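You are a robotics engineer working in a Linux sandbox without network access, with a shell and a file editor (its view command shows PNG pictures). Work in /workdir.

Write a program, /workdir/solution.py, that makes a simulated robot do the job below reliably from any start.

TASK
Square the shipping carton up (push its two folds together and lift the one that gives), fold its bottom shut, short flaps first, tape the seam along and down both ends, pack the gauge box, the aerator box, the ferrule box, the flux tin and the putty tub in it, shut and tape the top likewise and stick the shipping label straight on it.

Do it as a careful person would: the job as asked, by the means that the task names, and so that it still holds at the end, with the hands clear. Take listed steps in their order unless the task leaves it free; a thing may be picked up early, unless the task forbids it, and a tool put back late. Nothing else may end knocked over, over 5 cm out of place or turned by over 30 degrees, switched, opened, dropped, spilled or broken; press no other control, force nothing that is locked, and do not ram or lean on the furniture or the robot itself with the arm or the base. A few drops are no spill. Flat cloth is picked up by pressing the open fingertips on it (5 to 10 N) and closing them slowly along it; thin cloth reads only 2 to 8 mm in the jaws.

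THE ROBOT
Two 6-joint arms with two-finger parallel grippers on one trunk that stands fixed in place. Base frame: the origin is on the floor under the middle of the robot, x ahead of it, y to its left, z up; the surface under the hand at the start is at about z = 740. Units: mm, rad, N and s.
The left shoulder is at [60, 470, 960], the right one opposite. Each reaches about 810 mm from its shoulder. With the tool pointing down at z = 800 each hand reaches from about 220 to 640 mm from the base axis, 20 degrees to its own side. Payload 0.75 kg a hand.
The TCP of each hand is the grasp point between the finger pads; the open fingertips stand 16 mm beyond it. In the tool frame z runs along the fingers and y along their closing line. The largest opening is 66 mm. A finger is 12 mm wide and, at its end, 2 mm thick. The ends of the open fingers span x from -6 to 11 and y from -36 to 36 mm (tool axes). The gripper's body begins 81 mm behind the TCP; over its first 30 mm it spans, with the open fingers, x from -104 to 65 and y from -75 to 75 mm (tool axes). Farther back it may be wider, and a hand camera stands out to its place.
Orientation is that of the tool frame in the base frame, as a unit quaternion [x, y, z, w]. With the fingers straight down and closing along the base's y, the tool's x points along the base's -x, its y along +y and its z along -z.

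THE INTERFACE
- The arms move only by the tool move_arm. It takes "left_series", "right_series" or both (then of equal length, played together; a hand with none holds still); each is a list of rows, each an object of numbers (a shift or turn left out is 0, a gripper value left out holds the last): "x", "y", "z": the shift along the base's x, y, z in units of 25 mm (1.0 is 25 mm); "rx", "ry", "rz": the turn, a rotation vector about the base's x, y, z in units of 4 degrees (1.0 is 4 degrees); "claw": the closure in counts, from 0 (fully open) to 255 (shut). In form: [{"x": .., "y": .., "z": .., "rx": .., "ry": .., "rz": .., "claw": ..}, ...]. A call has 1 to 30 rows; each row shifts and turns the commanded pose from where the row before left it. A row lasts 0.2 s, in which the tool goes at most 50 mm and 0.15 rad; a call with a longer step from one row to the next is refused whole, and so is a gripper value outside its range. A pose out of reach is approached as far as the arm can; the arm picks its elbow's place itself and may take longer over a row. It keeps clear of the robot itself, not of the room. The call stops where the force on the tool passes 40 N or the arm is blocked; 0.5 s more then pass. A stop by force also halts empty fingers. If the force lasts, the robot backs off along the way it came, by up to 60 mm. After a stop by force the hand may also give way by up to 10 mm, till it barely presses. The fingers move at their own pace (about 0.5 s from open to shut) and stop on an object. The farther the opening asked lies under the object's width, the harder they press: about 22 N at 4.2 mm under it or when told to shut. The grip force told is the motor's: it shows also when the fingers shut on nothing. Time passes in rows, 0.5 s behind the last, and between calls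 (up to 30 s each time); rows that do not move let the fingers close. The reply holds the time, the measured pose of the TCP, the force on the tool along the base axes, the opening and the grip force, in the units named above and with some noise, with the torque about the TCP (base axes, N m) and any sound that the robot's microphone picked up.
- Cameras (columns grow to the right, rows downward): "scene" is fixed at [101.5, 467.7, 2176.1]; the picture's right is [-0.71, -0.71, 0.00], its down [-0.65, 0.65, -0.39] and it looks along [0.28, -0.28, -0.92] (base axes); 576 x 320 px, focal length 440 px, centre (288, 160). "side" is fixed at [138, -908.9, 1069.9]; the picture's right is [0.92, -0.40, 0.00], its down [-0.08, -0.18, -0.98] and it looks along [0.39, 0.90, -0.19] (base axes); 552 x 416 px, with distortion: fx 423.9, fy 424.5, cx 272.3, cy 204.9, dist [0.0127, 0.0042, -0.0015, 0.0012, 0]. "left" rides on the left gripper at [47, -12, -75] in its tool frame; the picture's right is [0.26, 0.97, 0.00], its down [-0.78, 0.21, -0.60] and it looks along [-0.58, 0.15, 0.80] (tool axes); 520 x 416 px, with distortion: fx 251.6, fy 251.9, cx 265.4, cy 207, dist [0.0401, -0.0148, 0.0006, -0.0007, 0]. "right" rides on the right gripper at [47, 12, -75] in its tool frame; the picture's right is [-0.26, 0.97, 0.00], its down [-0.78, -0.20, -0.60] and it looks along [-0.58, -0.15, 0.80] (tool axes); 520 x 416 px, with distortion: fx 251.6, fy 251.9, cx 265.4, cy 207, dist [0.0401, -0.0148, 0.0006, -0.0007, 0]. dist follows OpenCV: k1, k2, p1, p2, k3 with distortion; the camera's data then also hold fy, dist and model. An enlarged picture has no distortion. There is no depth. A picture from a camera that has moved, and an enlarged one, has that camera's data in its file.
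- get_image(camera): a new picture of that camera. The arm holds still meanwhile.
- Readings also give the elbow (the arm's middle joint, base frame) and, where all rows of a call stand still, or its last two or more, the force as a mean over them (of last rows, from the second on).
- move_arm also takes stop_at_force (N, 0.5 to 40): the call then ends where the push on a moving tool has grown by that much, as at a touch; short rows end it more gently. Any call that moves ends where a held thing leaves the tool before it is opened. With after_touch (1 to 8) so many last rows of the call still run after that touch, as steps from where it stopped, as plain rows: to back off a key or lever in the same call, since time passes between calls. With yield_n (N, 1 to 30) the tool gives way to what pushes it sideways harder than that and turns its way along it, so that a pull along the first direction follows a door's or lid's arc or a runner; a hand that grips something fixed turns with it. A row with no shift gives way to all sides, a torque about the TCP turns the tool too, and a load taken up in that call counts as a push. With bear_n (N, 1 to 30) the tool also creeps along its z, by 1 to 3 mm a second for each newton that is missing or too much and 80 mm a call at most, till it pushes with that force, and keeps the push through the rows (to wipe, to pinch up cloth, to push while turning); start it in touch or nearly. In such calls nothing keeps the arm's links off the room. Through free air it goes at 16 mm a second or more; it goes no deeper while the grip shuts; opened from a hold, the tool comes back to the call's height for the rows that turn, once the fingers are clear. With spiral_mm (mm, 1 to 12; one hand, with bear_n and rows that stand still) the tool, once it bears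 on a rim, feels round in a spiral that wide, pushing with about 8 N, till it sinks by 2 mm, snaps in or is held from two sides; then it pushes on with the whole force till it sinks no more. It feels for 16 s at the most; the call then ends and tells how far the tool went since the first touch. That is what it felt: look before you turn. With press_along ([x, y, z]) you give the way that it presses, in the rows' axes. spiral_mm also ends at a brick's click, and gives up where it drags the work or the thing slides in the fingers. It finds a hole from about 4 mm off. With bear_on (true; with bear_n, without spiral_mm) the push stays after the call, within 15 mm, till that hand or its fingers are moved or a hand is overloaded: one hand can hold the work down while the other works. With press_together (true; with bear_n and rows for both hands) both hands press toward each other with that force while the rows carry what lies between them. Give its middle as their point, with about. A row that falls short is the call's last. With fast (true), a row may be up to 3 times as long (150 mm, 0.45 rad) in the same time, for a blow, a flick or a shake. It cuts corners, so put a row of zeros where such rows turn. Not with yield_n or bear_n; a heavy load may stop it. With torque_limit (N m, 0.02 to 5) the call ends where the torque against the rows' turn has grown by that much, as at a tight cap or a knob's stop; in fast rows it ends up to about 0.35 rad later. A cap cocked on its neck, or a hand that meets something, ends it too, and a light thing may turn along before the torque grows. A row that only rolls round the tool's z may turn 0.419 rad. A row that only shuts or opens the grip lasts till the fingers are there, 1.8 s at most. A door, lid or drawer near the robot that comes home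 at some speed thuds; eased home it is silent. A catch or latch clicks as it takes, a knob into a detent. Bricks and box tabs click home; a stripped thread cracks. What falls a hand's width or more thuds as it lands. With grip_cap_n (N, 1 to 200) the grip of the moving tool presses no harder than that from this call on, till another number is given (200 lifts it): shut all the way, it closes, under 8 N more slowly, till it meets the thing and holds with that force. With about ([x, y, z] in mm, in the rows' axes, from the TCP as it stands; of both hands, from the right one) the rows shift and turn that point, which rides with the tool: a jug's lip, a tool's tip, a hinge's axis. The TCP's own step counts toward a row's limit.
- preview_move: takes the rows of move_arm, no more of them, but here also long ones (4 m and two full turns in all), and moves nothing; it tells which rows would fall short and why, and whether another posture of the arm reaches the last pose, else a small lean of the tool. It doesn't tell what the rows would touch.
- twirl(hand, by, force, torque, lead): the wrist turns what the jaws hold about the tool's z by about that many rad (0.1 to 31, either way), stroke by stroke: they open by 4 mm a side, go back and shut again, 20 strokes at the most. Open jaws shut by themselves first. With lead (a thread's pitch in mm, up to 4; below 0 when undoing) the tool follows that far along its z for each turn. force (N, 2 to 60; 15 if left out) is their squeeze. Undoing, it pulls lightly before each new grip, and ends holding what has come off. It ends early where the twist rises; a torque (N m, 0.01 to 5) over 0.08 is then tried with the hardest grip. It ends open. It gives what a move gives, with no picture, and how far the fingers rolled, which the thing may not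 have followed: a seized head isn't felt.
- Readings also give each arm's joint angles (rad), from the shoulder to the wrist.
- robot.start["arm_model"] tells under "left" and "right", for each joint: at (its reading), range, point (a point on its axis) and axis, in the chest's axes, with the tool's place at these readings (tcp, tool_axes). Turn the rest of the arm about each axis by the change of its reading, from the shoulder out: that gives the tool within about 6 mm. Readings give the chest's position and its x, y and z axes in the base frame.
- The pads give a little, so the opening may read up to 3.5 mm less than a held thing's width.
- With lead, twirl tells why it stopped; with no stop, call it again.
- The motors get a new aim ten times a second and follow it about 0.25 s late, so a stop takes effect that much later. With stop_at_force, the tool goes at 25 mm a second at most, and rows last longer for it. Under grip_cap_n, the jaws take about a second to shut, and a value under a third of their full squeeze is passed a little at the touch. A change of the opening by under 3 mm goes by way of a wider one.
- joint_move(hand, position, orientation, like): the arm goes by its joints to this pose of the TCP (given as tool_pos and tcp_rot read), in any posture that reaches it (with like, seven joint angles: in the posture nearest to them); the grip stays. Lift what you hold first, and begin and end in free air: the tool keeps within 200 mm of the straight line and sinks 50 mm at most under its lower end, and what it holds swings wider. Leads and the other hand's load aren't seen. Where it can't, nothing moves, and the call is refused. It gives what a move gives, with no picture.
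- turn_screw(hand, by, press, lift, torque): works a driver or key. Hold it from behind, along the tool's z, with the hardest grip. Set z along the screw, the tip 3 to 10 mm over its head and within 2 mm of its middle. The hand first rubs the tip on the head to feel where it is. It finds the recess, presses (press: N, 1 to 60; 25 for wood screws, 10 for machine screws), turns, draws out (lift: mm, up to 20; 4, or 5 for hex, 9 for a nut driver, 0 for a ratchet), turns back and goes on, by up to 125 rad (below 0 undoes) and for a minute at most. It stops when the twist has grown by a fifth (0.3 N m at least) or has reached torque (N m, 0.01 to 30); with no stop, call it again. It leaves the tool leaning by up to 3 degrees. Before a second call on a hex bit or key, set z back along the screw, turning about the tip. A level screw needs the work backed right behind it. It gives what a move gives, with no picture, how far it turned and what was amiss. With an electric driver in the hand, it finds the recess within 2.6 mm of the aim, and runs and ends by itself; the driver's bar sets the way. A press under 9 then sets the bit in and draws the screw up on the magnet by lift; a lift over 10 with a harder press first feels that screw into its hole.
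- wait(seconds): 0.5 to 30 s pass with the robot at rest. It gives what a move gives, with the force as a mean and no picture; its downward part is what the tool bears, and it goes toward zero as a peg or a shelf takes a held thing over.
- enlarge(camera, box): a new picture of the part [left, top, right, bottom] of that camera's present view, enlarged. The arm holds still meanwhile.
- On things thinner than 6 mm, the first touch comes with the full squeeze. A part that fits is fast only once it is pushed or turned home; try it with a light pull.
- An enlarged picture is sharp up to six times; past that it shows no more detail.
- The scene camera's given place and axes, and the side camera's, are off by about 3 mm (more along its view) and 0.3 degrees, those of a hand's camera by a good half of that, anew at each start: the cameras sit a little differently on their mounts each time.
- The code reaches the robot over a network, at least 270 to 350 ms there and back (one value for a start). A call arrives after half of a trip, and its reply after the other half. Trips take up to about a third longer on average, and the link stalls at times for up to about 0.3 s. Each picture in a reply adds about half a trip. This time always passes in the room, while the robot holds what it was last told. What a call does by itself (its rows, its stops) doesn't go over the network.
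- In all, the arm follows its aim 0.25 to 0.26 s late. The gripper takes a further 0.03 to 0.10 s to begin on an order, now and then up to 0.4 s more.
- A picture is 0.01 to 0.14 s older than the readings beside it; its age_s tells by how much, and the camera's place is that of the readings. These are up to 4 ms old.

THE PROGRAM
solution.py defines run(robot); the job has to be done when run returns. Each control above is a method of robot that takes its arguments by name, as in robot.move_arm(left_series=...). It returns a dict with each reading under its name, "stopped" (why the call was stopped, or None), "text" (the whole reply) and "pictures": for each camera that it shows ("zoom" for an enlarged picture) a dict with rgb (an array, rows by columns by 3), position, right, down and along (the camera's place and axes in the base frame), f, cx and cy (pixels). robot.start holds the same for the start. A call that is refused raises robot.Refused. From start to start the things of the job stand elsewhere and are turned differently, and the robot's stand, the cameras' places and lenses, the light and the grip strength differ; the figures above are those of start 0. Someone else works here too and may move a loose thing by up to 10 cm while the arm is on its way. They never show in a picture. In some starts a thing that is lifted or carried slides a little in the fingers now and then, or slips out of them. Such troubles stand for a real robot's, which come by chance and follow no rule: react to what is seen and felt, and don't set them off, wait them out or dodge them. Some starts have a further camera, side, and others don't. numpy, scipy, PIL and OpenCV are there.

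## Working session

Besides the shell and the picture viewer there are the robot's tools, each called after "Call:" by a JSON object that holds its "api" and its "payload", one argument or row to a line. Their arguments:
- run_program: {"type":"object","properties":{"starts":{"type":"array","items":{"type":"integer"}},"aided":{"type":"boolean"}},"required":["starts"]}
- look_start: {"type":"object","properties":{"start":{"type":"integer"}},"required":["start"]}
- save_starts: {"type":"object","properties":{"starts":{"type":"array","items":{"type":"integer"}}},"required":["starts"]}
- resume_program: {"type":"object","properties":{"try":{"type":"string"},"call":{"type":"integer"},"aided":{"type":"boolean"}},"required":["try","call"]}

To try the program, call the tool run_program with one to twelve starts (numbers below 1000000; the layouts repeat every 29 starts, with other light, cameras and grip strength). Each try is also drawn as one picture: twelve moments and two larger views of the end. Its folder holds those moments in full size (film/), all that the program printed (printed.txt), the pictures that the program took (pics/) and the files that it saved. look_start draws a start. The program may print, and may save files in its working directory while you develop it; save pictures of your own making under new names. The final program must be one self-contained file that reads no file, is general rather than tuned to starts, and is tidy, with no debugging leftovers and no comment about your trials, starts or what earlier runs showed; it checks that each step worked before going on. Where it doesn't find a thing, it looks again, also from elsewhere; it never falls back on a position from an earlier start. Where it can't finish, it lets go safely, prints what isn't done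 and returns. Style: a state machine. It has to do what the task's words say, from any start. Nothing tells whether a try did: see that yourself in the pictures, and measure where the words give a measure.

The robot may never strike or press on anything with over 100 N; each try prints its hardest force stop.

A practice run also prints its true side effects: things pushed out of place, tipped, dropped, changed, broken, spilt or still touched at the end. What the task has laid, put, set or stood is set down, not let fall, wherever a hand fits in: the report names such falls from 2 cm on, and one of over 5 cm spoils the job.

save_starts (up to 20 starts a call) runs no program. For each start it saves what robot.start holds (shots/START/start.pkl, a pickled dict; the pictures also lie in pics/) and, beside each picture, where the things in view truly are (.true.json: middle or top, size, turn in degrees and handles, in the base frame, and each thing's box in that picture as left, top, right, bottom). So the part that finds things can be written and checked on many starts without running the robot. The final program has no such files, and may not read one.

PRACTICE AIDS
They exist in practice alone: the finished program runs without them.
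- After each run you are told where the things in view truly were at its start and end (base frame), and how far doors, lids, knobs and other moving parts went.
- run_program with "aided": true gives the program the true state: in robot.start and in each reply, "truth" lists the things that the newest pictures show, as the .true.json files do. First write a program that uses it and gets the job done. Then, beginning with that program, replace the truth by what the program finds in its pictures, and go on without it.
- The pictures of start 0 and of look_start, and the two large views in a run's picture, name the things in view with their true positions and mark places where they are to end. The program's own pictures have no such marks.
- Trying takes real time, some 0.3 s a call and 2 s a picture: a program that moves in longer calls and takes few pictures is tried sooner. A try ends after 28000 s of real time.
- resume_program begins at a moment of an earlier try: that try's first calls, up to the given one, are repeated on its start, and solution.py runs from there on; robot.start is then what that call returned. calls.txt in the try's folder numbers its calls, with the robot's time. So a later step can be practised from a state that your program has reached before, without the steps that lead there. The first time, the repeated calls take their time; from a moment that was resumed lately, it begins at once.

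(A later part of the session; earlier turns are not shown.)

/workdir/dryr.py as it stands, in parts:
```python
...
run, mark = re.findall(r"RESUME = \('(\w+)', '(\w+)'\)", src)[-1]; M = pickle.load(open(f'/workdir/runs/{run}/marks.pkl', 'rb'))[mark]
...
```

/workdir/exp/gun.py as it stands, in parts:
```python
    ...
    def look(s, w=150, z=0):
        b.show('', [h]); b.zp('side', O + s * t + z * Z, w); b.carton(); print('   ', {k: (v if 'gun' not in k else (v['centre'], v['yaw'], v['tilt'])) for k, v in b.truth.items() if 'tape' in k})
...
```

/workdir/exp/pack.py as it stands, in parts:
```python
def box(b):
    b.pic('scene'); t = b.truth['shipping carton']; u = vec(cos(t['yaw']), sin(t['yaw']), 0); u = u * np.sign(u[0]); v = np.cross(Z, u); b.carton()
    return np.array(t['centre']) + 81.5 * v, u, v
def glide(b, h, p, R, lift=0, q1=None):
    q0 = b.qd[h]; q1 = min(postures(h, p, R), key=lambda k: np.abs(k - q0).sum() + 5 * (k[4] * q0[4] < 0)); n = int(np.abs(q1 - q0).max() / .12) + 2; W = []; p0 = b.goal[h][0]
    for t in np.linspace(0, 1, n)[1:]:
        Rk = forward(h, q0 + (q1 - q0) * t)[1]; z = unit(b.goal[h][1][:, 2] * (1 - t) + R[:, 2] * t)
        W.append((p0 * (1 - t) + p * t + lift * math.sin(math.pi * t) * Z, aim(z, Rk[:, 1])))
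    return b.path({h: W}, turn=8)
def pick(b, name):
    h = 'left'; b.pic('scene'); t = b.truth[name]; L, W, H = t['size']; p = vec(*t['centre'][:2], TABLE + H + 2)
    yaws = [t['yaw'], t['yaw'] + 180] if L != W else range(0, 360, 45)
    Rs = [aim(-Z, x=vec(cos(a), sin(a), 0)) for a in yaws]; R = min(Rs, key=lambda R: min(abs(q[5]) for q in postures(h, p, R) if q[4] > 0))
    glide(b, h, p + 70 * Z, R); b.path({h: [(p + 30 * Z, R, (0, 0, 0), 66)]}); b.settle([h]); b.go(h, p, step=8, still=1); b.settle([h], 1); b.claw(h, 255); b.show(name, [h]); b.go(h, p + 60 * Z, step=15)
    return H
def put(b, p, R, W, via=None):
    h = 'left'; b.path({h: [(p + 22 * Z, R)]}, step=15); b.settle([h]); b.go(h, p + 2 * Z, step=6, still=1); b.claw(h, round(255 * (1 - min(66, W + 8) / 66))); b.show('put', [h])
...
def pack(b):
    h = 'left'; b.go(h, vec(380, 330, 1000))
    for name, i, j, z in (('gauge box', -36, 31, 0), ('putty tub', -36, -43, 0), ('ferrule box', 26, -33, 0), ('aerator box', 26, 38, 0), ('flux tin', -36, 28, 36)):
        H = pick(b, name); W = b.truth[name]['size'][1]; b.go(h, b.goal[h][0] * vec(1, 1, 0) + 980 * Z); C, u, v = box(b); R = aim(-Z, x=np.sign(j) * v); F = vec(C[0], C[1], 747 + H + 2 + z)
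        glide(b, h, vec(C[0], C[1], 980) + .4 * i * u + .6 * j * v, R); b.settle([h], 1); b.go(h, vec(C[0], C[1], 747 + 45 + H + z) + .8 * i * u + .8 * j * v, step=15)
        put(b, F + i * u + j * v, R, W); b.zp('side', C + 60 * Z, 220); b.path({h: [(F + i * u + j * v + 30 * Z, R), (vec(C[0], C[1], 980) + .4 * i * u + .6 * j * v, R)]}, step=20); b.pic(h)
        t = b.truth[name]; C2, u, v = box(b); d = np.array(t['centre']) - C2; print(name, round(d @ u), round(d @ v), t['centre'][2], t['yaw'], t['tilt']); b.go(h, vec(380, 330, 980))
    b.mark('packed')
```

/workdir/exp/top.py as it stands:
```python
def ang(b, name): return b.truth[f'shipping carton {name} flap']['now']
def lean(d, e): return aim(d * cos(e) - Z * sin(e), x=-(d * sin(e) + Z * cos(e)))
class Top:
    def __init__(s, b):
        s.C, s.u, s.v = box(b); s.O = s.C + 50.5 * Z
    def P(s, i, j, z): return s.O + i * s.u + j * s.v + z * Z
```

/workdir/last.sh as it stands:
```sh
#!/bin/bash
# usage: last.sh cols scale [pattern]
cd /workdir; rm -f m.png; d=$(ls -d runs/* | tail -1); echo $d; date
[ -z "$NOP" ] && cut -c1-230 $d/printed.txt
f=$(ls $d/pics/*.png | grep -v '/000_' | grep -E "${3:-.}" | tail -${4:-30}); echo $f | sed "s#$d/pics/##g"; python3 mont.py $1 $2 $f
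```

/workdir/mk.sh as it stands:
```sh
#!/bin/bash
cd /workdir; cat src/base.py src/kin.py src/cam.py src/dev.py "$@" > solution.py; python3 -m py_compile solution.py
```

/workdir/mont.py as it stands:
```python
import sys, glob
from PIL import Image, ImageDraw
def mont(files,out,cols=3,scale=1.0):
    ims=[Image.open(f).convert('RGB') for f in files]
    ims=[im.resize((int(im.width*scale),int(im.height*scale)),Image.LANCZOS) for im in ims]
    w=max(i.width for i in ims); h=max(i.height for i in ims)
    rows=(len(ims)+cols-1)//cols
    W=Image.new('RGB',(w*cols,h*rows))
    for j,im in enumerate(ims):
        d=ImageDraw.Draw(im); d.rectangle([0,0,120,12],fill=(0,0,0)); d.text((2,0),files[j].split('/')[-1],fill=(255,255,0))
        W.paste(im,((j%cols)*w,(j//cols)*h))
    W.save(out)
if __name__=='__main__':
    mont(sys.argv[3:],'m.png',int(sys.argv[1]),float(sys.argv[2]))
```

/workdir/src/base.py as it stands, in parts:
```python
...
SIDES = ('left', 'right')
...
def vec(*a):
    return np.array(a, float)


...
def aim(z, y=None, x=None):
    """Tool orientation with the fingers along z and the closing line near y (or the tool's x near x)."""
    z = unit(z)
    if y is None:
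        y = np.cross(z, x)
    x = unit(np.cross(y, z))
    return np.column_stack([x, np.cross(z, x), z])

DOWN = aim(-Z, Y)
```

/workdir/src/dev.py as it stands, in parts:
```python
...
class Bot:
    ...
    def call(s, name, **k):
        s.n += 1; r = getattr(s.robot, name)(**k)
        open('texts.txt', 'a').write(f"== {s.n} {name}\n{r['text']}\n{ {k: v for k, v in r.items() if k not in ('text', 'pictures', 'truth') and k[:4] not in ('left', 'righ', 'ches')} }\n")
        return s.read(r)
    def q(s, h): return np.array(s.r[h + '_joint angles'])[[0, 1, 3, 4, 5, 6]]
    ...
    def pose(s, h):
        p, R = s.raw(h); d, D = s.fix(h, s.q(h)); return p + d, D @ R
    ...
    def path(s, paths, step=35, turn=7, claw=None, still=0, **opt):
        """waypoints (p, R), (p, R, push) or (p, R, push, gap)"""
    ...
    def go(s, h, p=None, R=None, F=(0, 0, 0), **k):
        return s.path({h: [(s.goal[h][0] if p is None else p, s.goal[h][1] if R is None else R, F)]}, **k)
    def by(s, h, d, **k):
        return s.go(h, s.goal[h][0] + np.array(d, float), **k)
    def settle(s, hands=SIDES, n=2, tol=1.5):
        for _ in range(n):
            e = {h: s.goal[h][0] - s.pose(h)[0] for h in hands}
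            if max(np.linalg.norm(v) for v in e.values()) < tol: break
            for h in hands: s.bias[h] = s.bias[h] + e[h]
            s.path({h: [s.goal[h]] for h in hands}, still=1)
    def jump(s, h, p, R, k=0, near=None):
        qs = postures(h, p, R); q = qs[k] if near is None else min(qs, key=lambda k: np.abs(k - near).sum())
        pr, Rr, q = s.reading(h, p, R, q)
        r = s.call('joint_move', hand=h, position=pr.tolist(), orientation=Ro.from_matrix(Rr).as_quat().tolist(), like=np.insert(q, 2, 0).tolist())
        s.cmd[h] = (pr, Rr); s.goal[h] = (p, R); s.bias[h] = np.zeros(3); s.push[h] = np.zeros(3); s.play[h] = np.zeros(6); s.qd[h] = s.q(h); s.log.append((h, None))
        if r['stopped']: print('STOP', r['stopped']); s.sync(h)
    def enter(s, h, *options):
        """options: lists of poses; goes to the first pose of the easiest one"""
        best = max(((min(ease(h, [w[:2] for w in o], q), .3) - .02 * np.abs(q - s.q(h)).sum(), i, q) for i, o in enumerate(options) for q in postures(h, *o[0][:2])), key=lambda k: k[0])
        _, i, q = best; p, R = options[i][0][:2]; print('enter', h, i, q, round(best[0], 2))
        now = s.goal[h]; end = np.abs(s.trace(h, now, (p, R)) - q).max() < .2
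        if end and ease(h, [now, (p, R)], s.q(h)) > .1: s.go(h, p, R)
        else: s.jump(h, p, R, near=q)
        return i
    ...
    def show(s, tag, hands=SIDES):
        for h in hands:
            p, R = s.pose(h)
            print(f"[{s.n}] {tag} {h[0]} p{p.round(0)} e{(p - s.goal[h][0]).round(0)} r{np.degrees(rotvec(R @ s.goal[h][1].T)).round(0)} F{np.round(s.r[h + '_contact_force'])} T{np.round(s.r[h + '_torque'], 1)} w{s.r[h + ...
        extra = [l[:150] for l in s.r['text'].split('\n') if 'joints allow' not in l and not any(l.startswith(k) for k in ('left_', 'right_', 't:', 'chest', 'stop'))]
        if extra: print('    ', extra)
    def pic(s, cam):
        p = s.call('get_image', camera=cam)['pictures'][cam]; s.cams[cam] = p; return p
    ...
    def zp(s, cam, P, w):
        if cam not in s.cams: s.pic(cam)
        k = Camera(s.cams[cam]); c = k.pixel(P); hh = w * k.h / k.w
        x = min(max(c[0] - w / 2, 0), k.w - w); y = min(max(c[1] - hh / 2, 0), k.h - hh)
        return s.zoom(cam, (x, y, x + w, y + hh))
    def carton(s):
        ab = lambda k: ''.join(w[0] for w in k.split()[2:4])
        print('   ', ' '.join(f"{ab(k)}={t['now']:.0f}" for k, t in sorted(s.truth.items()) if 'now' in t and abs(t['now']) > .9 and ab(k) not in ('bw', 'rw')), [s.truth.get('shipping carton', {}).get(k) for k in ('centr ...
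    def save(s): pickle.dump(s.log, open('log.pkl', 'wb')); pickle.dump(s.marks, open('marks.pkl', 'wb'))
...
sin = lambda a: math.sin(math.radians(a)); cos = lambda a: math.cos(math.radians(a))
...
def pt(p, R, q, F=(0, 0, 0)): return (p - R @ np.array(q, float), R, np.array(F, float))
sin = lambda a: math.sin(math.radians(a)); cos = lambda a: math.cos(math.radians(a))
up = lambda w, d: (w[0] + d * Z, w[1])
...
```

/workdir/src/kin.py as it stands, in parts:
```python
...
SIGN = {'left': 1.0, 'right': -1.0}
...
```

View /workdir/m0.png

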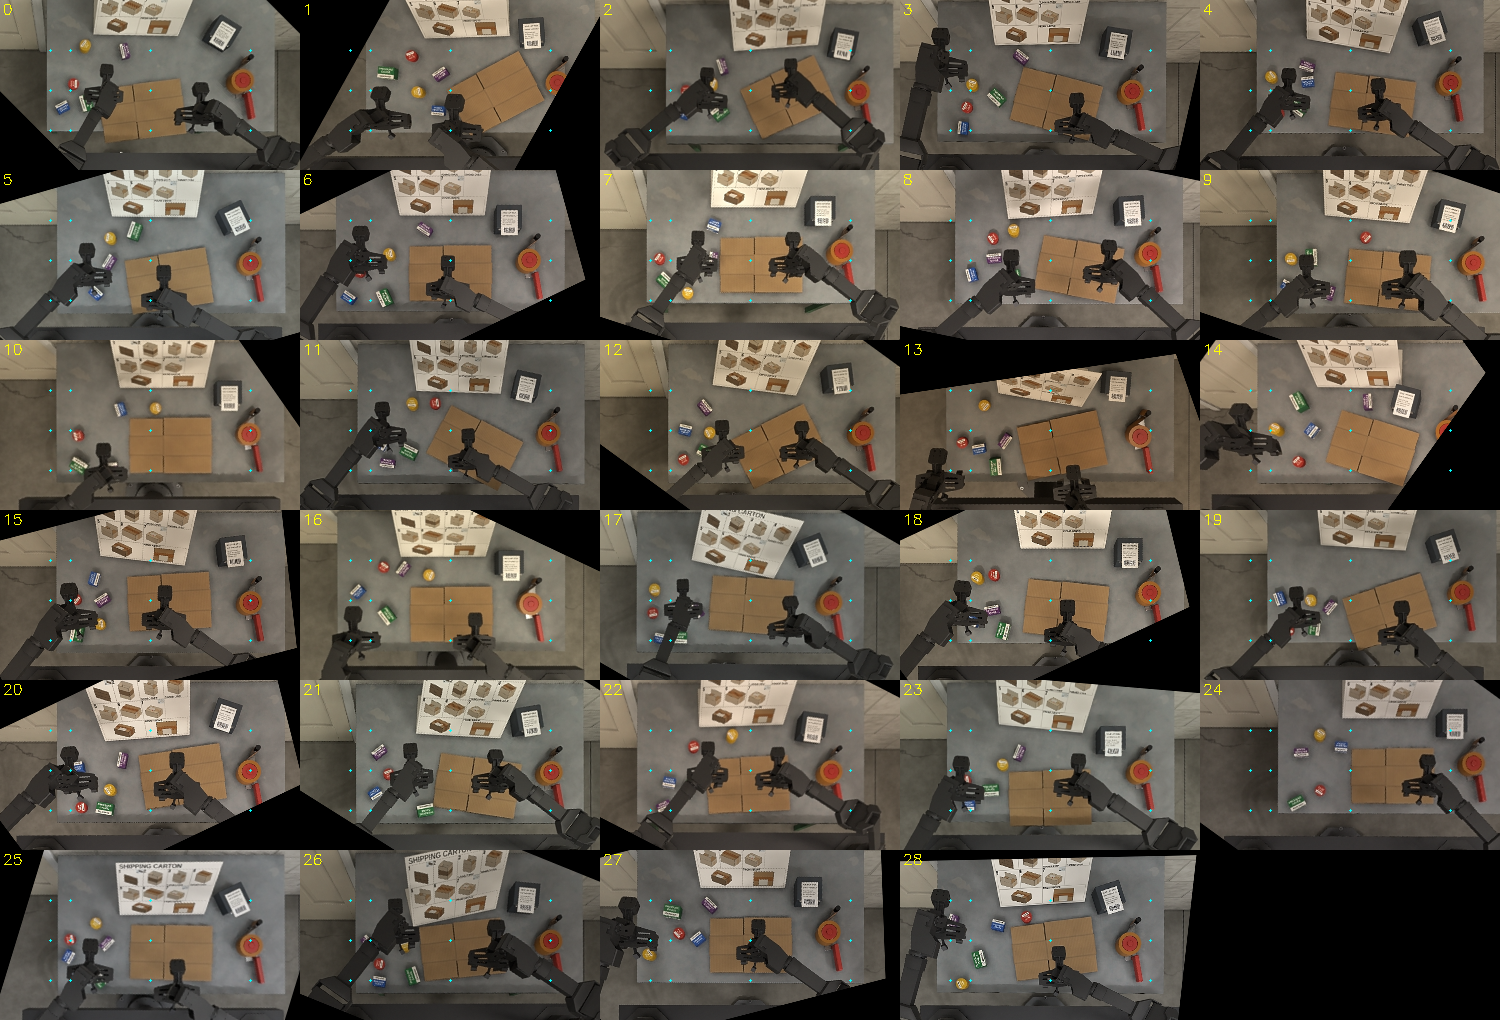

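```bash
cd /workdir; cat > exp/e20.py <<'E'
def pack3(b):
    h = 'left'; b.go(h, vec(380, 330, 1000))
    for name, i, j, z in (('gauge box', -36, 31, 0), ('ferrule box', 26, -33, 0), ('flux tin', -36, 28, 36)):
        H = pick(b, name); W = b.truth[name]['size'][1]; b.go(h, b.goal[h][0] * vec(1, 1, 0) + 980 * Z); C, u, v = box(b); R = aim(-Z, x=np.sign(j) * v); F = vec(C[0], C[1], 747 + H + 2 + z)
        glide(b, h, vec(C[0], C[1], 980) + .4 * i * u + .6 * j * v, R); b.settle([h], 1); b.go(h, vec(C[0], C[1], 747 + 45 + H + z) + .8 * i * u + .8 * j * v, step=15)
        put(b, F + i * u + j * v, R, W); b.path({h: [(F + i * u + j * v + 30 * Z, R), (vec(C[0], C[1], 980) + .4 * i * u + .6 * j * v, R)]}, step=20); b.go(h, vec(380, 330, 980))
    b.mark('packed')
def carry2(b, C1, y1, N=11, z=10):
    C, u, v = box(b); y0 = math.degrees(math.atan2(u[1], u[0])); C0 = vec(C[0], C[1], C[2] + z); C1 = vec(*C1, C0[2])
    def A(h, k, F=N, out=0, dz=0):
        a = y0 + (y1 - y0) * k; u = vec(cos(a), sin(a), 0); n = SIGN[h] * np.cross(Z, u)
        return pt(C0 + (C1 - C0) * k + Z * dz + (85 + out) * n, lean(-n, 32), (-6, 0, 16), -F * n)
    for h in SIDES: b.enter(h, [A(h, 0, F=0, out=100, dz=150), A(h, 0, F=0, out=90, dz=60), A(h, 0), A(h, 1)])
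    b.path({h: [A(h, 0, F=0, out=90, dz=62) + (66,)] for h in SIDES}); b.settle(n=1)
    b.path({h: [A(h, 0, F=0, out=45, dz=70), A(h, 0, F=3, out=20, dz=90), A(h, 0, F=6, out=0, dz=100)] for h in SIDES}, step=10, still=5); b.zp('side', C + 60 * Z, 260); b.carton()
    b.path({h: [A(h, 0, F=0, out=45, dz=80), A(h, 0, F=0, out=30, dz=10), A(h, 0, F=0, out=12)] for h in SIDES}, step=15); b.zp('side', C + 60 * Z, 260); b.carton()
    b.path({h: [A(h, 0, F=0), A(h, 0)] for h in SIDES}, step=5, still=1); b.path({h: [A(h, 0, dz=8), A(h, 1, dz=8), A(h, 1, dz=-3)] for h in SIDES}, step=12, turn=4, still=1); b.show('carried')
    b.path({h: [A(h, 1, F=0, out=10), A(h, 1, F=0, out=70, dz=40), A(h, 1, F=0, out=80, dz=190)] for h in SIDES}, step=15); b.mark('carried')
def close2(b):
    k = Top(b); u, v, P = k.u, k.v, k.P; look = lambda: (b.zp('side', k.O, 220), b.carton()); see = lambda: (b.pic('scene'), b.carton())
    def L(d, z, F=0, j=46): return pt(P(d - 116.5, j, z), lean(u, 45), (9, 0, 16), -F * Z) + (10,)
    def Rs(d, z, g=66): return pt(P(116.5 - d + g / 2, 33, z), lean(v, 65), (2, 0, 16)) + (g,)
    def at(h, a, r=60, F=0, out=0):
        i = -SIGN[h] * v; n = Z * sin(a) - i * cos(a); p = k.O - 83 * i + r * (Z * cos(a) + i * sin(a)) + (2 + out) * n
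        if h == 'left': return pt(p - 45 * u + n * 8 * cos(a), lean(u, 45), (9 * sin(a), 0, 16), -F * n) + (0,)
        return pt(p - 55 * u, lean(v, 45), (6 * sin(a), 0, 16), -F * n) + (40,)
    arc = [(-18, 60), (-4, 60), (22, 54), (35, 33), (32, 10), (25, -6)]
    b.enter('left', [L(-70, 130), L(-18, 60), L(25, -10), at('left', 0), at('left', 90)]); b.enter('right', [Rs(-40, 150), Rs(-30, 60), Rs(35, -33), Rs(35, 130), at('right', 0), at('right', 90)])
    b.path({'left': [L(-40, 60), L(-18, 60)], 'right': [Rs(-40, 60), Rs(-28, 60)]}); b.settle()
    b.path({'left': [L(d, z) for d, z in arc], 'right': [Rs(d - 3 - 8 * max(0, z - 36) / 24, z) for d, z in arc]}, step=12, still=1); b.show('short'); look()
    b.path({'left': [L(24, -12, 18)]}, step=6); b.path({'right': [Rs(35, -33)]}, step=8, still=1); see()
    b.path({'right': [Rs(19, -33, 21)]}, step=2, still=2); b.show('squeeze'); look(); b.call('wait', seconds=12)
    b.path({'right': [Rs(35, -33), Rs(35, 20), Rs(35, 125)]}, step=15); see(); b.mark('shorts')
    h = 'right'; b.path({h: [up(at(h, -15, out=20), 65), at(h, -15, out=20)]}); b.settle([h], 1)
    b.path({h: [at(h, 0, F=2), at(h, 15, F=5), at(h, 30, F=6)]}, step=8, still=2); b.show('near30'); look()
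    b.path({h: [at(h, a, r, F) for a, r, F in ((45, 60, 6), (60, 60, 6), (75, 58, 7), (90, 55, 16))]}, step=8, still=1); b.show('near90'); look()
    h = 'left'; b.path({h: [L(20, 8), L(-30, 45), L(-20, 110), up(at(h, -15, out=20), 65), at(h, -15, out=20)]}, step=20); b.settle([h], 1); see()
    b.path({h: [at(h, 0, F=2), at(h, 15, F=5), at(h, 30, F=6)] + [at(h, a, r, F) for a, r, F in ((45, 60, 6), (60, 60, 6), (75, 58, 7), (90, 55, 9))]}, step=8, still=1); b.show('far90'); look(); b.call('wait', seconds=12)
    b.path({h: [at(h, 70, F=3), at(h, 45), at(h, 35), up(at(h, 35), 50)] for h in SIDES}, step=12); b.by('right', -120 * v + 30 * Z); b.mark('long')
    k = Top(b); H = lambda z, F=0: pt(k.P(-85, 0, z), lean(u, 45), (9, 0, 16), -F * Z) + (66,)
    b.path({'left': [H(100), H(70)]}); b.settle(['left']); b.path({'left': [H(30, 4), H(3.5, 14)]}, step=8, still=1); b.show('hold', ['left']); look(); b.mark('hold')
def run(robot):
    global RESUME
    RESUME = ('033_start15', 'splayed'); b = Bot(robot)
    try:
        b.enter('left', [(vec(380, 330, 1000), DOWN)]); pack3(b); carry2(b, (410, -105), -28); close2(b)
    finally: b.save()
E
./mk.sh exp/top.py exp/pack.py exp/e20.py; python3 dryr.py 2>&1 | tail -20
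```

```text
enter left 0 [ 0.41 -0.01  1.79 -0.    1.37  0.41] 0.24
MARK packed 406
enter left 0 [ 0.16  0.66  1.25  0.94  1.65 -2.03] -0.04
enter right 0 [ 0.9  -0.08  2.39 -0.73 -0.23  0.62] 0.02
MARK carried 419
enter left 0 [ 1.29 -0.35  2.37  2.27 -0.73 -1.78] 0.02
Traceback (most recent call last):
  File "/workdir/dryr.py", line 28, in <module>
    ns['DRY'] = True; ns['run'](Rob())
                      ~~~~~~~~~^^^^^^^
  File "<string>", line 425, in run
  File "<string>", line 407, in close2
  File "<string>", line 280, in enter
ValueError: max() iterable argument is empty
```

Call:
{"api": "resume_program", "payload": {
  "try": "033_start15",
  "call": 342,
  "aided": true
}}

```text
start 15: the program ran to its end; ended at 960 s after 112 calls; force stops 0; side effects: sold putty on the floor; sold carton right top is still touched; sold putty was dropped, not set down; putty tub was let fall 72 cm into its place; picture: runs/034_start15/film.png
truly, at the start (base frame, mm): shipping carton middle [488.0, -7.0, 742.0], turned -87.0 degrees; gauge box middle [335.0, 358.0, 758.0], turned 168.0 degrees; shipping carton inside top [443.0, -10.0, 828.0], turned -87.0 degrees; aerator box middle [601.0, 275.0, 755.0], turned -17.0 degrees; ferrule box middle [498.0, 234.0, 754.0], turned 122.0 degrees; flux tin middle [503.0, 367.0, 752.0], turned -37.0 degrees; putty tub middle [379.0, 246.0, 759.0], turned 8.0 degrees; shipping label middle [698.0, -391.0, 815.0], turned -83.0 degrees; shipping carton front bottom flap middle [394.0, -12.0, 742.0], turned to 0.0 degrees (shut 90.0, open 0.0); shipping carton left bottom flap middle [396.0, 23.0, 749.0], turned to 0.0 degrees (shut 90.0, open 0.0); shipping carton back bottom flap middle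 [402.0, -182.0, 752.0], turned to 0.0 degrees (shut 90.0, open 0.0); shipping carton left wall middle [486.0, 28.0, 749.0], turned to 2.0 degrees (shut 90.0, open 0.0); shipping carton right bottom flap middle [408.0, -217.0, 745.0], turned to -0.0 degrees (shut 90.0, open 0.0); shipping carton back wall middle [496.0, -177.0, 752.0], turned to 178.0 degrees (shut 90.0, open 0.0); shipping carton right wall middle [498.0, -212.0, 745.0], turned to 2.0 degrees (shut 90.0, open 0.0); shipping carton left top flap middle [576.0, 32.0, 749.0], turned to 0.0 degrees (shut 90.0, open 0.0)
truly, at the end (base frame, mm): shipping carton middle [367.0, -108.0, 792.0], turned 154.0 degrees; gauge box middle [391.0, 6.0, 764.0], turned 64.0 degrees; shipping carton inside top [405.0, -30.0, 748.0], turned 154.0 degrees; aerator box middle [601.0, 275.0, 755.0], turned -17.0 degrees; ferrule box middle [407.0, -74.0, 760.0], turned -116.0 degrees; flux tin middle [391.0, -4.0, 794.0], turned -156.0 degrees; putty tub middle [323.0, 549.0, 27.0], turned -13.0 degrees; shipping label middle [698.0, -391.0, 815.0], turned -83.0 degrees; shipping carton right top flap middle [331.0, 6.0, 824.0], turned to 110.2 degrees (shut 90.0, open 0.0); shipping carton right wall middle [295.0, 24.0, 792.0], turned to 89.8 degrees (shut 90.0, open 0.0); shipping carton right bottom flap middle [334.0, 5.0, 745.0], turned to 89.7 degrees (shut 90.0, open 0.0); shipping carton back top flap middle [446.0, 57.0, 885.0], turned to -12.1 degrees (shut 90.0, open 0.0); shipping carton back wall middle [442.0, 49.0, 792.0], turned to 90.2 degrees (shut 90.0, open 0.0); shipping carton front top flap middle [365.0, -111.0, 886.0], turned to -4.8 degrees (shut 90.0, open 0.0); shipping carton back bottom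 flap middle [423.0, 10.0, 742.0], turned to 90.0 degrees (shut 90.0, open 0.0); shipping carton front bottom flap middle [386.0, -69.0, 742.0], turned to 90.0 degrees (shut 90.0, open 0.0)
truly, parts that move: shipping carton front bottom flap turns from 90 (shut) to 0 (open) degrees: 0 at the start, 0 to 90 on the way, 90 at the end; shipping carton left bottom flap turns from 90 (shut) to 0 (open) degrees: 0 at the start, 0 to 89.8 on the way, 89.7 at the end; shipping carton back bottom flap turns from 90 (shut) to 0 (open) degrees: 0 at the start, 0 to 90.1 on the way, 90 at the end; shipping carton left wall turns from 90 (shut) to 0 (open) degrees: 2 at the start, 2 to 89.8 on the way, 89.8 at the end; shipping carton right bottom flap turns from 90 (shut) to 0 (open) degrees: -0 at the start, -0 to 89.8 on the way, 89.7 at the end; shipping carton back wall turns from 90 (shut) to 0 (open) degrees: 178 at the start, 90.2 to 178 on the way, 90.2 at the end; shipping carton right wall turns from 90 (shut) to 0 (open) degrees: 2 at the start, 2 to 89.8 on the way, 89.8 at the end; shipping carton left top flap turns from 90 (shut) to 0 (open) degrees: 0 at the start, -0.2 to 38.2 on the way, 17.9 at the end
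417] carried l p[461.  -8. 804.] e[3. 7. 2.] r[ 0.  1. -0.] F[-7. 25.  8.] T[ 0.2  0.1 -0.5] w65.8
[417] carried r p[ 364. -192.  805.] e[2. 3. 2.] r[-1.  1. -1.] F[ -8. -14.   4.] T[-0.1  0.1  0.2] w65.6
MARK carried 418
    bb=90 bt=-12 fb=90 lb=90 lw=90 rb=90 [[367.0, -177.0, 793.0], 151.0, 90]
enter left 0 [ 1.37  0.15  1.81  2.3  -0.8  -1.79] 0.16
enter right 0 [ 0.43  0.68  0.77 -2.88 -1.34  2.49] -0.04
[425] short l p[349. -24. 872.] e[ 5. -6. 17.] r[-0. -0.  0.] F[ 2. -2.  9.] T[ 0. -0.  0.] w9.9
[425] short r p[ 546. -154.  878.] e[ 15. -11.  25.] r[ 0. -0. -2.] F[ 4. -0. 11.] T[0.  0.4 0. ] w65.3
    bb=90 bt=-12 fb=90 lb=90 lt=38 lw=90 rb=90 rt=69 [[369.0, -180.0, 793.0], 151.0, 90]
    bb=90 bt=-12 fb=90 lb=90 lt=36 lw=90 rb=90 rt=110 [[366.0, -178.0, 792.0], 151.0, 90]
[430] squeeze l p[346. -15. 844.] e[ 3.  3. -5.] r[1. 2. 1.] F[ 4. -4. 17.] T[-0.  -0.2 -0. ] w9.8
[430] squeeze r p[ 532. -143.  852.] e[17. -9. 26.] r[ 1. -0. -2.] F[10.  1.  8.] T[-0.1  0.4  0.2] w20.3
    bb=90 bt=-12 fb=90 lb=90 lt=33 lw=90 rb=90 rt=110 [[359.0, -173.0, 792.0], 152.0, 90]
    bb=90 bt=-11 fb=90 lb=90 lt=18 lw=90 rb=90 rt=111 [[342.0, -171.0, 792.0], 150.0, 90]
MARK shorts 434
[437] near30 l p[348. -10. 840.] e[ 4.  8. -9.] r[2. 2. 2.] F[ 2. -2. 17.] T[-0.2 -0.3  0.2] w9.9
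[437] near30 r p[ 327. -141.  910.] e[-1. -6. -0.] r[-0.  1. -1.] F[-10. -15.  10.] T[0.  0.2 0.2] w39.5
    bb=90 bt=2 fb=90 ft=2 lb=90 lt=18 lw=90 rb=90 rt=111 [[360.0, -145.0, 792.0], 151.0, 90]
[439] near90 l p[347.  -9. 833.] e[  4.   9. -16.] r[2. 3. 2.] F[ 5. -4. 12.] T[-0.1 -0.1  0.1] w9.8
[439] near90 r p[ 331. -125.  834.] e[-10. -16. -27.] r[-5.  2.  1.] F[1. 0. 2.] T[-0.1 -0.  -0.1] w39.5
    bb=90 bt=-12 fb=90 lb=90 lt=18 lw=90 rb=90 rt=111 [[363.0, -110.0, 792.0], 154.0, 90]
    bb=90 bt=-12 fb=90 lb=90 lt=18 lw=90 rb=90 rt=67 [[363.0, -110.0, 792.0], 154.0, 90]
[444] far90 l p[357. -77. 884.] e[-20. -20.  20.] r[-3.  1. -1.] F[-3. -5. 24.] T[-0.1  1.6  0.1] w0.1
[444] far90 r p[ 330. -127.  832.] e[-12. -17. -30.] r[-5.  2.  0.] F[-0. -0.  2.] T[-0.   0.  -0.1] w39.5
    bb=90 bt=-12 fb=90 ft=-14 lb=90 lt=18 lw=90 rb=90 rt=67 [[363.0, -110.0, 792.0], 154.0, 90]
MARK long 448
    bb=90 bt=-12 fb=90 ft=-5 lb=90 lt=18 lw=90 rb=90 rt=67 [[367.0, -108.0, 792.0], 154.0, 90]
[453] hold l p[324.  12. 848.] e[  2.   8. -16.] r[3. 3. 1.] F[-0. -2.  7.] T[-0.1  0.   0.1] w66.0
    bb=90 bt=-12 fb=90 ft=-5 lb=90 lt=18 lw=90 rb=90 rt=110 [[367.0, -108.0, 792.0], 154.0, 90]
MARK hold 454
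```

```bash
cd /workdir; ./last.sh 4 0.7 'zoom' 12 | head -90
```

```text
runs/034_start15
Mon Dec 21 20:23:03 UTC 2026
enter left 0 [ 0.41 -0.01  1.79 -0.    1.37  0.41] 0.24
[350] gauge box l p[415. 372. 777.] e[-1.  1. -1.] r[ 1.  1. -0.] F[-4. -0.  4.] T[-0.2 -0.3  0. ] w53.1
    bb=90 bt=-55 fb=90 ft=-52 lb=90 lw=90 rb=90 [[355.0, -13.0, 793.0], 152.0, 90]
[361] put l p[379. 103. 788.] e[ 3. -0.  1.] r[ 1.  1. -0.] F[-3.  2.  2.] T[-0.  -0.1  0. ] w62.7
[371] ferrule box l p[425. 453. 767.] e[-3. -0. -3.] r[ 0.  2. -0.] F[ 5. -2. -0.] T[ 0.1 -0.   0. ] w39.3
    bb=90 bt=-55 fb=90 ft=-52 lb=90 lw=90 rb=90 [[355.0, -13.0, 793.0], 152.0, 90]
[382] put l p[401.  16. 781.] e[-0. -2.  2.] r[1. 0. 0.] F[ 3. -4.  5.] T[-0.4  0.2 -0. ] w48.2
[392] flux tin l p[502. 368. 764.] e[-1.  1. -2.] r[1. 1. 0.] F[ 3. -1.  5.] T[0.1 0.1 0. ] w51.9
    bb=90 bt=-55 fb=90 ft=-52 lb=90 lw=90 rb=90 [[355.0, -13.0, 792.0], 152.0, 90]
[403] put l p[374. 102. 808.] e[-1.  2. -3.] r[ 1.  1. -0.] F[-2.  2.  2.] T[-0.  -0.1  0.1] w62.5
MARK packed 405
    bb=90 bt=-55 fb=90 ft=-52 lb=90 lw=90 rb=90 [[355.0, -13.0, 792.0], 152.0, 90]
enter left 0 [ 0.16  0.66  1.25  0.94  1.65 -2.03] -0.04
enter right 0 [ 0.9  -0.08  2.39 -0.72 -0.23  0.61] 0.02
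    bb=90 bt=6 fb=90 ft=18 lb=90 lw=90 rb=90 [[346.0, -25.0, 792.0], 152.0, 90]
    bb=90 bt=-12 fb=90 lb=90 lw=90 rb=90 [[347.0, -21.0, 793.0], 151.0, 90]
[417] carried l p[461.  -8. 804.] e[3. 7. 2.] r[ 0.  1. -0.] F[-7. 25.  8.] T[ 0.2  0.1 -0.5] w65.8
[417] carried r p[ 364. -192.  805.] e[2. 3. 2.] r[-1.  1. -1.] F[ -8. -14.   4.] T[-0.1  0.1  0.2] w65.6
MARK carried 418
    bb=90 bt=-12 fb=90 lb=90 lw=90 rb=90 [[367.0, -177.0, 793.0], 151.0, 90]
enter left 0 [ 1.37  0.15  1.81  2.3  -0.8  -1.79] 0.16
enter right 0 [ 0.43  0.68  0.77 -2.88 -1.34  2.49] -0.04
[425] short l p[349. -24. 872.] e[ 5. -6. 17.] r[-0. -0.  0.] F[ 2. -2.  9.] T[ 0. -0.  0.] w9.9
[425] short r p[ 546. -154.  878.] e[ 15. -11.  25.] r[ 0. -0. -2.] F[ 4. -0. 11.] T[0.  0.4 0. ] w65.3
    bb=90 bt=-12 fb=90 lb=90 lt=38 lw=90 rb=90 rt=69 [[369.0, -180.0, 793.0], 151.0, 90]
    bb=90 bt=-12 fb=90 lb=90 lt=36 lw=90 rb=90 rt=110 [[366.0, -178.0, 792.0], 151.0, 90]
[430] squeeze l p[346. -15. 844.] e[ 3.  3. -5.] r[1. 2. 1.] F[ 4. -4. 17.] T[-0.  -0.2 -0. ] w9.8
[430] squeeze r p[ 532. -143.  852.] e[17. -9. 26.] r[ 1. -0. -2.] F[10.  1.  8.] T[-0.1  0.4  0.2] w20.3
    bb=90 bt=-12 fb=90 lb=90 lt=33 lw=90 rb=90 rt=110 [[359.0, -173.0, 792.0], 152.0, 90]
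    bb=90 bt=-11 fb=90 lb=90 lt=18 lw=90 rb=90 rt=111 [[342.0, -171.0, 792.0], 150.0, 90]
MARK shorts 434
[437] near30 l p[348. -10. 840.] e[ 4.  8. -9.] r[2. 2. 2.] F[ 2. -2. 17.] T[-0.2 -0.3  0.2] w9.9
[437] near30 r p[ 327. -141.  910.] e[-1. -6. -0.] r[-0.  1. -1.] F[-10. -15.  10.] T[0.  0.2 0.2] w39.5
    bb=90 bt=2 fb=90 ft=2 lb=90 lt=18 lw=90 rb=90 rt=111 [[360.0, -145.0, 792.0], 151.0, 90]
[439] near90 l p[347.  -9. 833.] e[  4.   9. -16.] r[2. 3. 2.] F[ 5. -4. 12.] T[-0.1 -0.1  0.1] w9.8
[439] near90 r p[ 331. -125.  834.] e[-10. -16. -27.] r[-5.  2.  1.] F[1. 0. 2.] T[-0.1 -0.  -0.1] w39.5
    bb=90 bt=-12 fb=90 lb=90 lt=18 lw=90 rb=90 rt=111 [[363.0, -110.0, 792.0], 154.0, 90]
    bb=90 bt=-12 fb=90 lb=90 lt=18 lw=90 rb=90 rt=67 [[363.0, -110.0, 792.0], 154.0, 90]
[444] far90 l p[357. -77. 884.] e[-20. -20.  20.] r[-3.  1. -1.] F[-3. -5. 24.] T[-0.1  1.6  0.1] w0.1
[444] far90 r p[ 330. -127.  832.] e[-12. -17. -30.] r[-5.  2.  0.] F[-0. -0.  2.] T[-0.   0.  -0.1] w39.5
    bb=90 bt=-12 fb=90 ft=-14 lb=90 lt=18 lw=90 rb=90 rt=67 [[363.0, -110.0, 792.0], 154.0, 90]
MARK long 448
    bb=90 bt=-12 fb=90 ft=-5 lb=90 lt=18 lw=90 rb=90 rt=67 [[367.0, -108.0, 792.0], 154.0, 90]
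[453] hold l p[324.  12. 848.] e[  2.   8. -16.] r[3. 3. 1.] F[-0. -2.  7.] T[-0.1  0.   0.1] w66.0
    bb=90 bt=-12 fb=90 ft=-5 lb=90 lt=18 lw=90 rb=90 rt=110 [[367.0, -108.0, 792.0], 154.0, 90]
MARK hold 454
470_zoom.png 472_zoom.png 483_zoom.png 488_zoom.png 495_zoom.png 497_zoom.png 502_zoom.png 511_zoom.png
```

View /workdir/m.png

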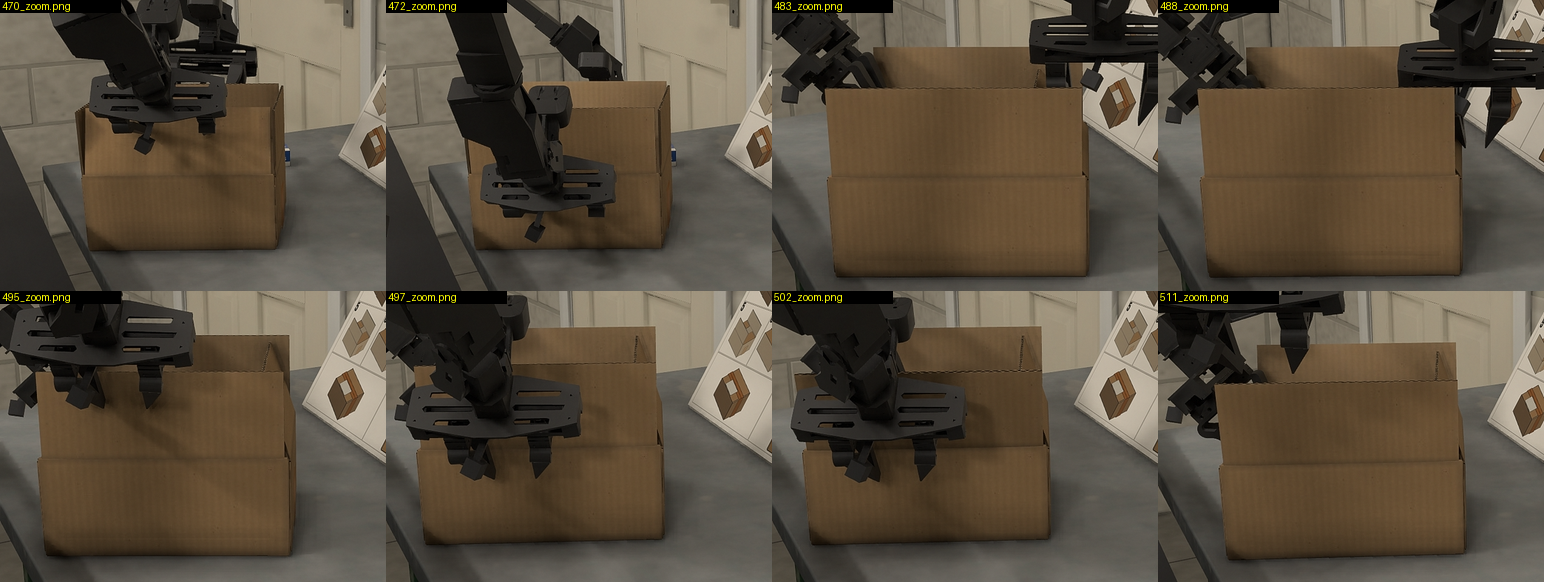

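```bash
cd /workdir
cat > exp/e21.py <<'E'
def follow(b, paths, cap=25, gain=.7, **k):
    for i in range(max(len(v) for v in paths.values())):
        b.path({h: [v[min(i, len(v) - 1)]] for h, v in paths.items()}, **k); out = ''
        for h in paths:
            e = b.goal[h][0] - b.pose(h)[0]; s = b.bias[h] + gain * e; b.bias[h] = s * min(1, cap / np.linalg.norm(s)); out += f' {h[0]} e{e.round()} b{b.bias[h].round()} F{np.round(b.r[h + "_contact_force"])}'
        print('    f', i, out)
def close2(b):
    k = Top(b); u, v, P = k.u, k.v, k.P; look = lambda: (b.zp('side', k.O, 220), b.carton()); see = lambda: (b.pic('scene'), b.carton())
    def L(d, z, F=0 * Z, j=46): return pt(P(d - 116.5, j, z), lean(u, 45), (9, 0, 16), F) + (10,)
    def Rs(d, z, g=66, F=0 * Z): return pt(P(116.5 - d + g / 2, 33, z), lean(v, 65), (2, 0, 16), F) + (g,)
    def at(h, a, r=60, F=0, out=0):
        i = -SIGN[h] * v; n = Z * sin(a) - i * cos(a); p = k.O - 83 * i + r * (Z * cos(a) + i * sin(a)) + (2 + out) * n
        if h == 'left': return pt(p - 45 * u + n * 8 * cos(a), lean(u, 45), (9 * sin(a), 0, 16), -F * n) + (0,)
        return pt(p - 55 * u, lean(v, 45), (6 * sin(a), 0, 16), -F * n) + (40,)
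    arc = [(r * sin(a) - 3 * cos(a), r * cos(a) - 2, f * cos(a), f * sin(a)) for a, r, f in ((0, 64, 1), (25, 62, 4), (50, 56, 5), (72, 46, 7), (92, 36, 9))]
    b.path({'left': [(vec(380, 200, 1080), b.goal['left'][1])], 'right': [(vec(380, -300, 1080), b.goal['right'][1])]})
    b.jump('right', *Rs(0, 200)[:2], k=0); b.enter('left', [L(-70, 170), L(-18, 60), L(25, -10), at('left', 0), at('left', 90)]); print(b.q('left'), b.q('right'))
    b.path({'left': [L(-40, 100), L(-18, 62)], 'right': [Rs(-28, 120), Rs(-28, 62)]}); b.settle()
    follow(b, {'left': [L(d, z, f * u - g * Z) for d, z, f, g in arc], 'right': [Rs(d - 8 * max(0, z - 36) / 24, z, F=-f * u - g * Z) for d, z, f, g in arc]}, step=12); b.show('short'); look()
    b.path({'left': [L(24, -12, -18 * Z)]}, step=6); follow(b, {'right': [Rs(35, -18, F=-7 * Z + 3 * u), Rs(35, -33, F=-5 * Z + 4 * u)]}, step=8); see()
    follow(b, {'right': [Rs(27, -33, 44, F=-4 * Z), Rs(19, -33, 21, F=-3 * Z)]}, step=3, still=1); b.show('squeeze'); look(); b.call('wait', seconds=12); b.bias['right'] *= 0
    b.path({'right': [Rs(35, -33), Rs(35, 20), Rs(35, 125)]}, step=15); see(); b.mark('shorts')
    if ang(b, 'left top') < 80: return
    h = 'right'; b.path({h: [up(at(h, -15, out=20), 65), at(h, -15, out=20)]}); b.settle([h], 1)
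    b.path({h: [at(h, 0, F=2), at(h, 15, F=5), at(h, 30, F=6)]}, step=8, still=2); b.show('near30'); look()
    if ang(b, 'front top') < 12: return
    b.path({h: [at(h, a, r, F) for a, r, F in ((45, 60, 6), (60, 60, 6), (75, 58, 7), (90, 55, 16))]}, step=8, still=1); b.show('near90'); look()
    h = 'left'; b.bias[h] *= 0; b.path({h: [L(20, 8), L(-30, 45), L(-20, 110), up(at(h, -15, out=20), 65), at(h, -15, out=20)]}, step=20); b.settle([h], 1); see()
    b.path({h: [at(h, 0, F=2), at(h, 15, F=5), at(h, 30, F=6)] + [at(h, a, r, F) for a, r, F in ((45, 60, 6), (60, 60, 6), (75, 58, 7), (90, 55, 9))]}, step=8, still=1); b.show('far90'); look(); b.call('wait', seconds=12)
    b.path({h: [at(h, 70, F=3), at(h, 45), at(h, 35), up(at(h, 35), 50)] for h in SIDES}, step=12); b.by('right', -120 * v + 30 * Z); b.mark('long')
    k = Top(b); H = lambda z, F=0: pt(k.P(-85, 0, z), lean(u, 45), (9, 0, 16), -F * Z) + (66,)
    b.path({'left': [H(100), H(70)]}); b.settle(['left']); b.path({'left': [H(30, 4), H(3.5, 14)]}, step=8, still=1); b.show('hold', ['left']); look(); b.mark('hold')
def run(robot):
    global RESUME
    RESUME = ('034_start15', 'carried'); b = Bot(robot)
    try: close2(b)
    finally: b.save()
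E
./mk.sh exp/top.py exp/pack.py exp/e21.py; python3 dryr.py 2>&1 | tail -5
```

```text
    f 0  r e[-8. 13.  1.] b[ 1. 11. 21.] F[-0.  0. -3.]
    f 1  r e[-7.  6. -4.] b[-3. 15. 18.] F[-0.  0. -3.]
    f 0  r e[ 10. -13.  -5.] b[ 4.  6. 14.] F[-0.  0. -3.]
    f 1  r e[ 0. -2. -2.] b[ 4.  5. 13.] F[-0.  0. -3.]
MARK shorts 442
```

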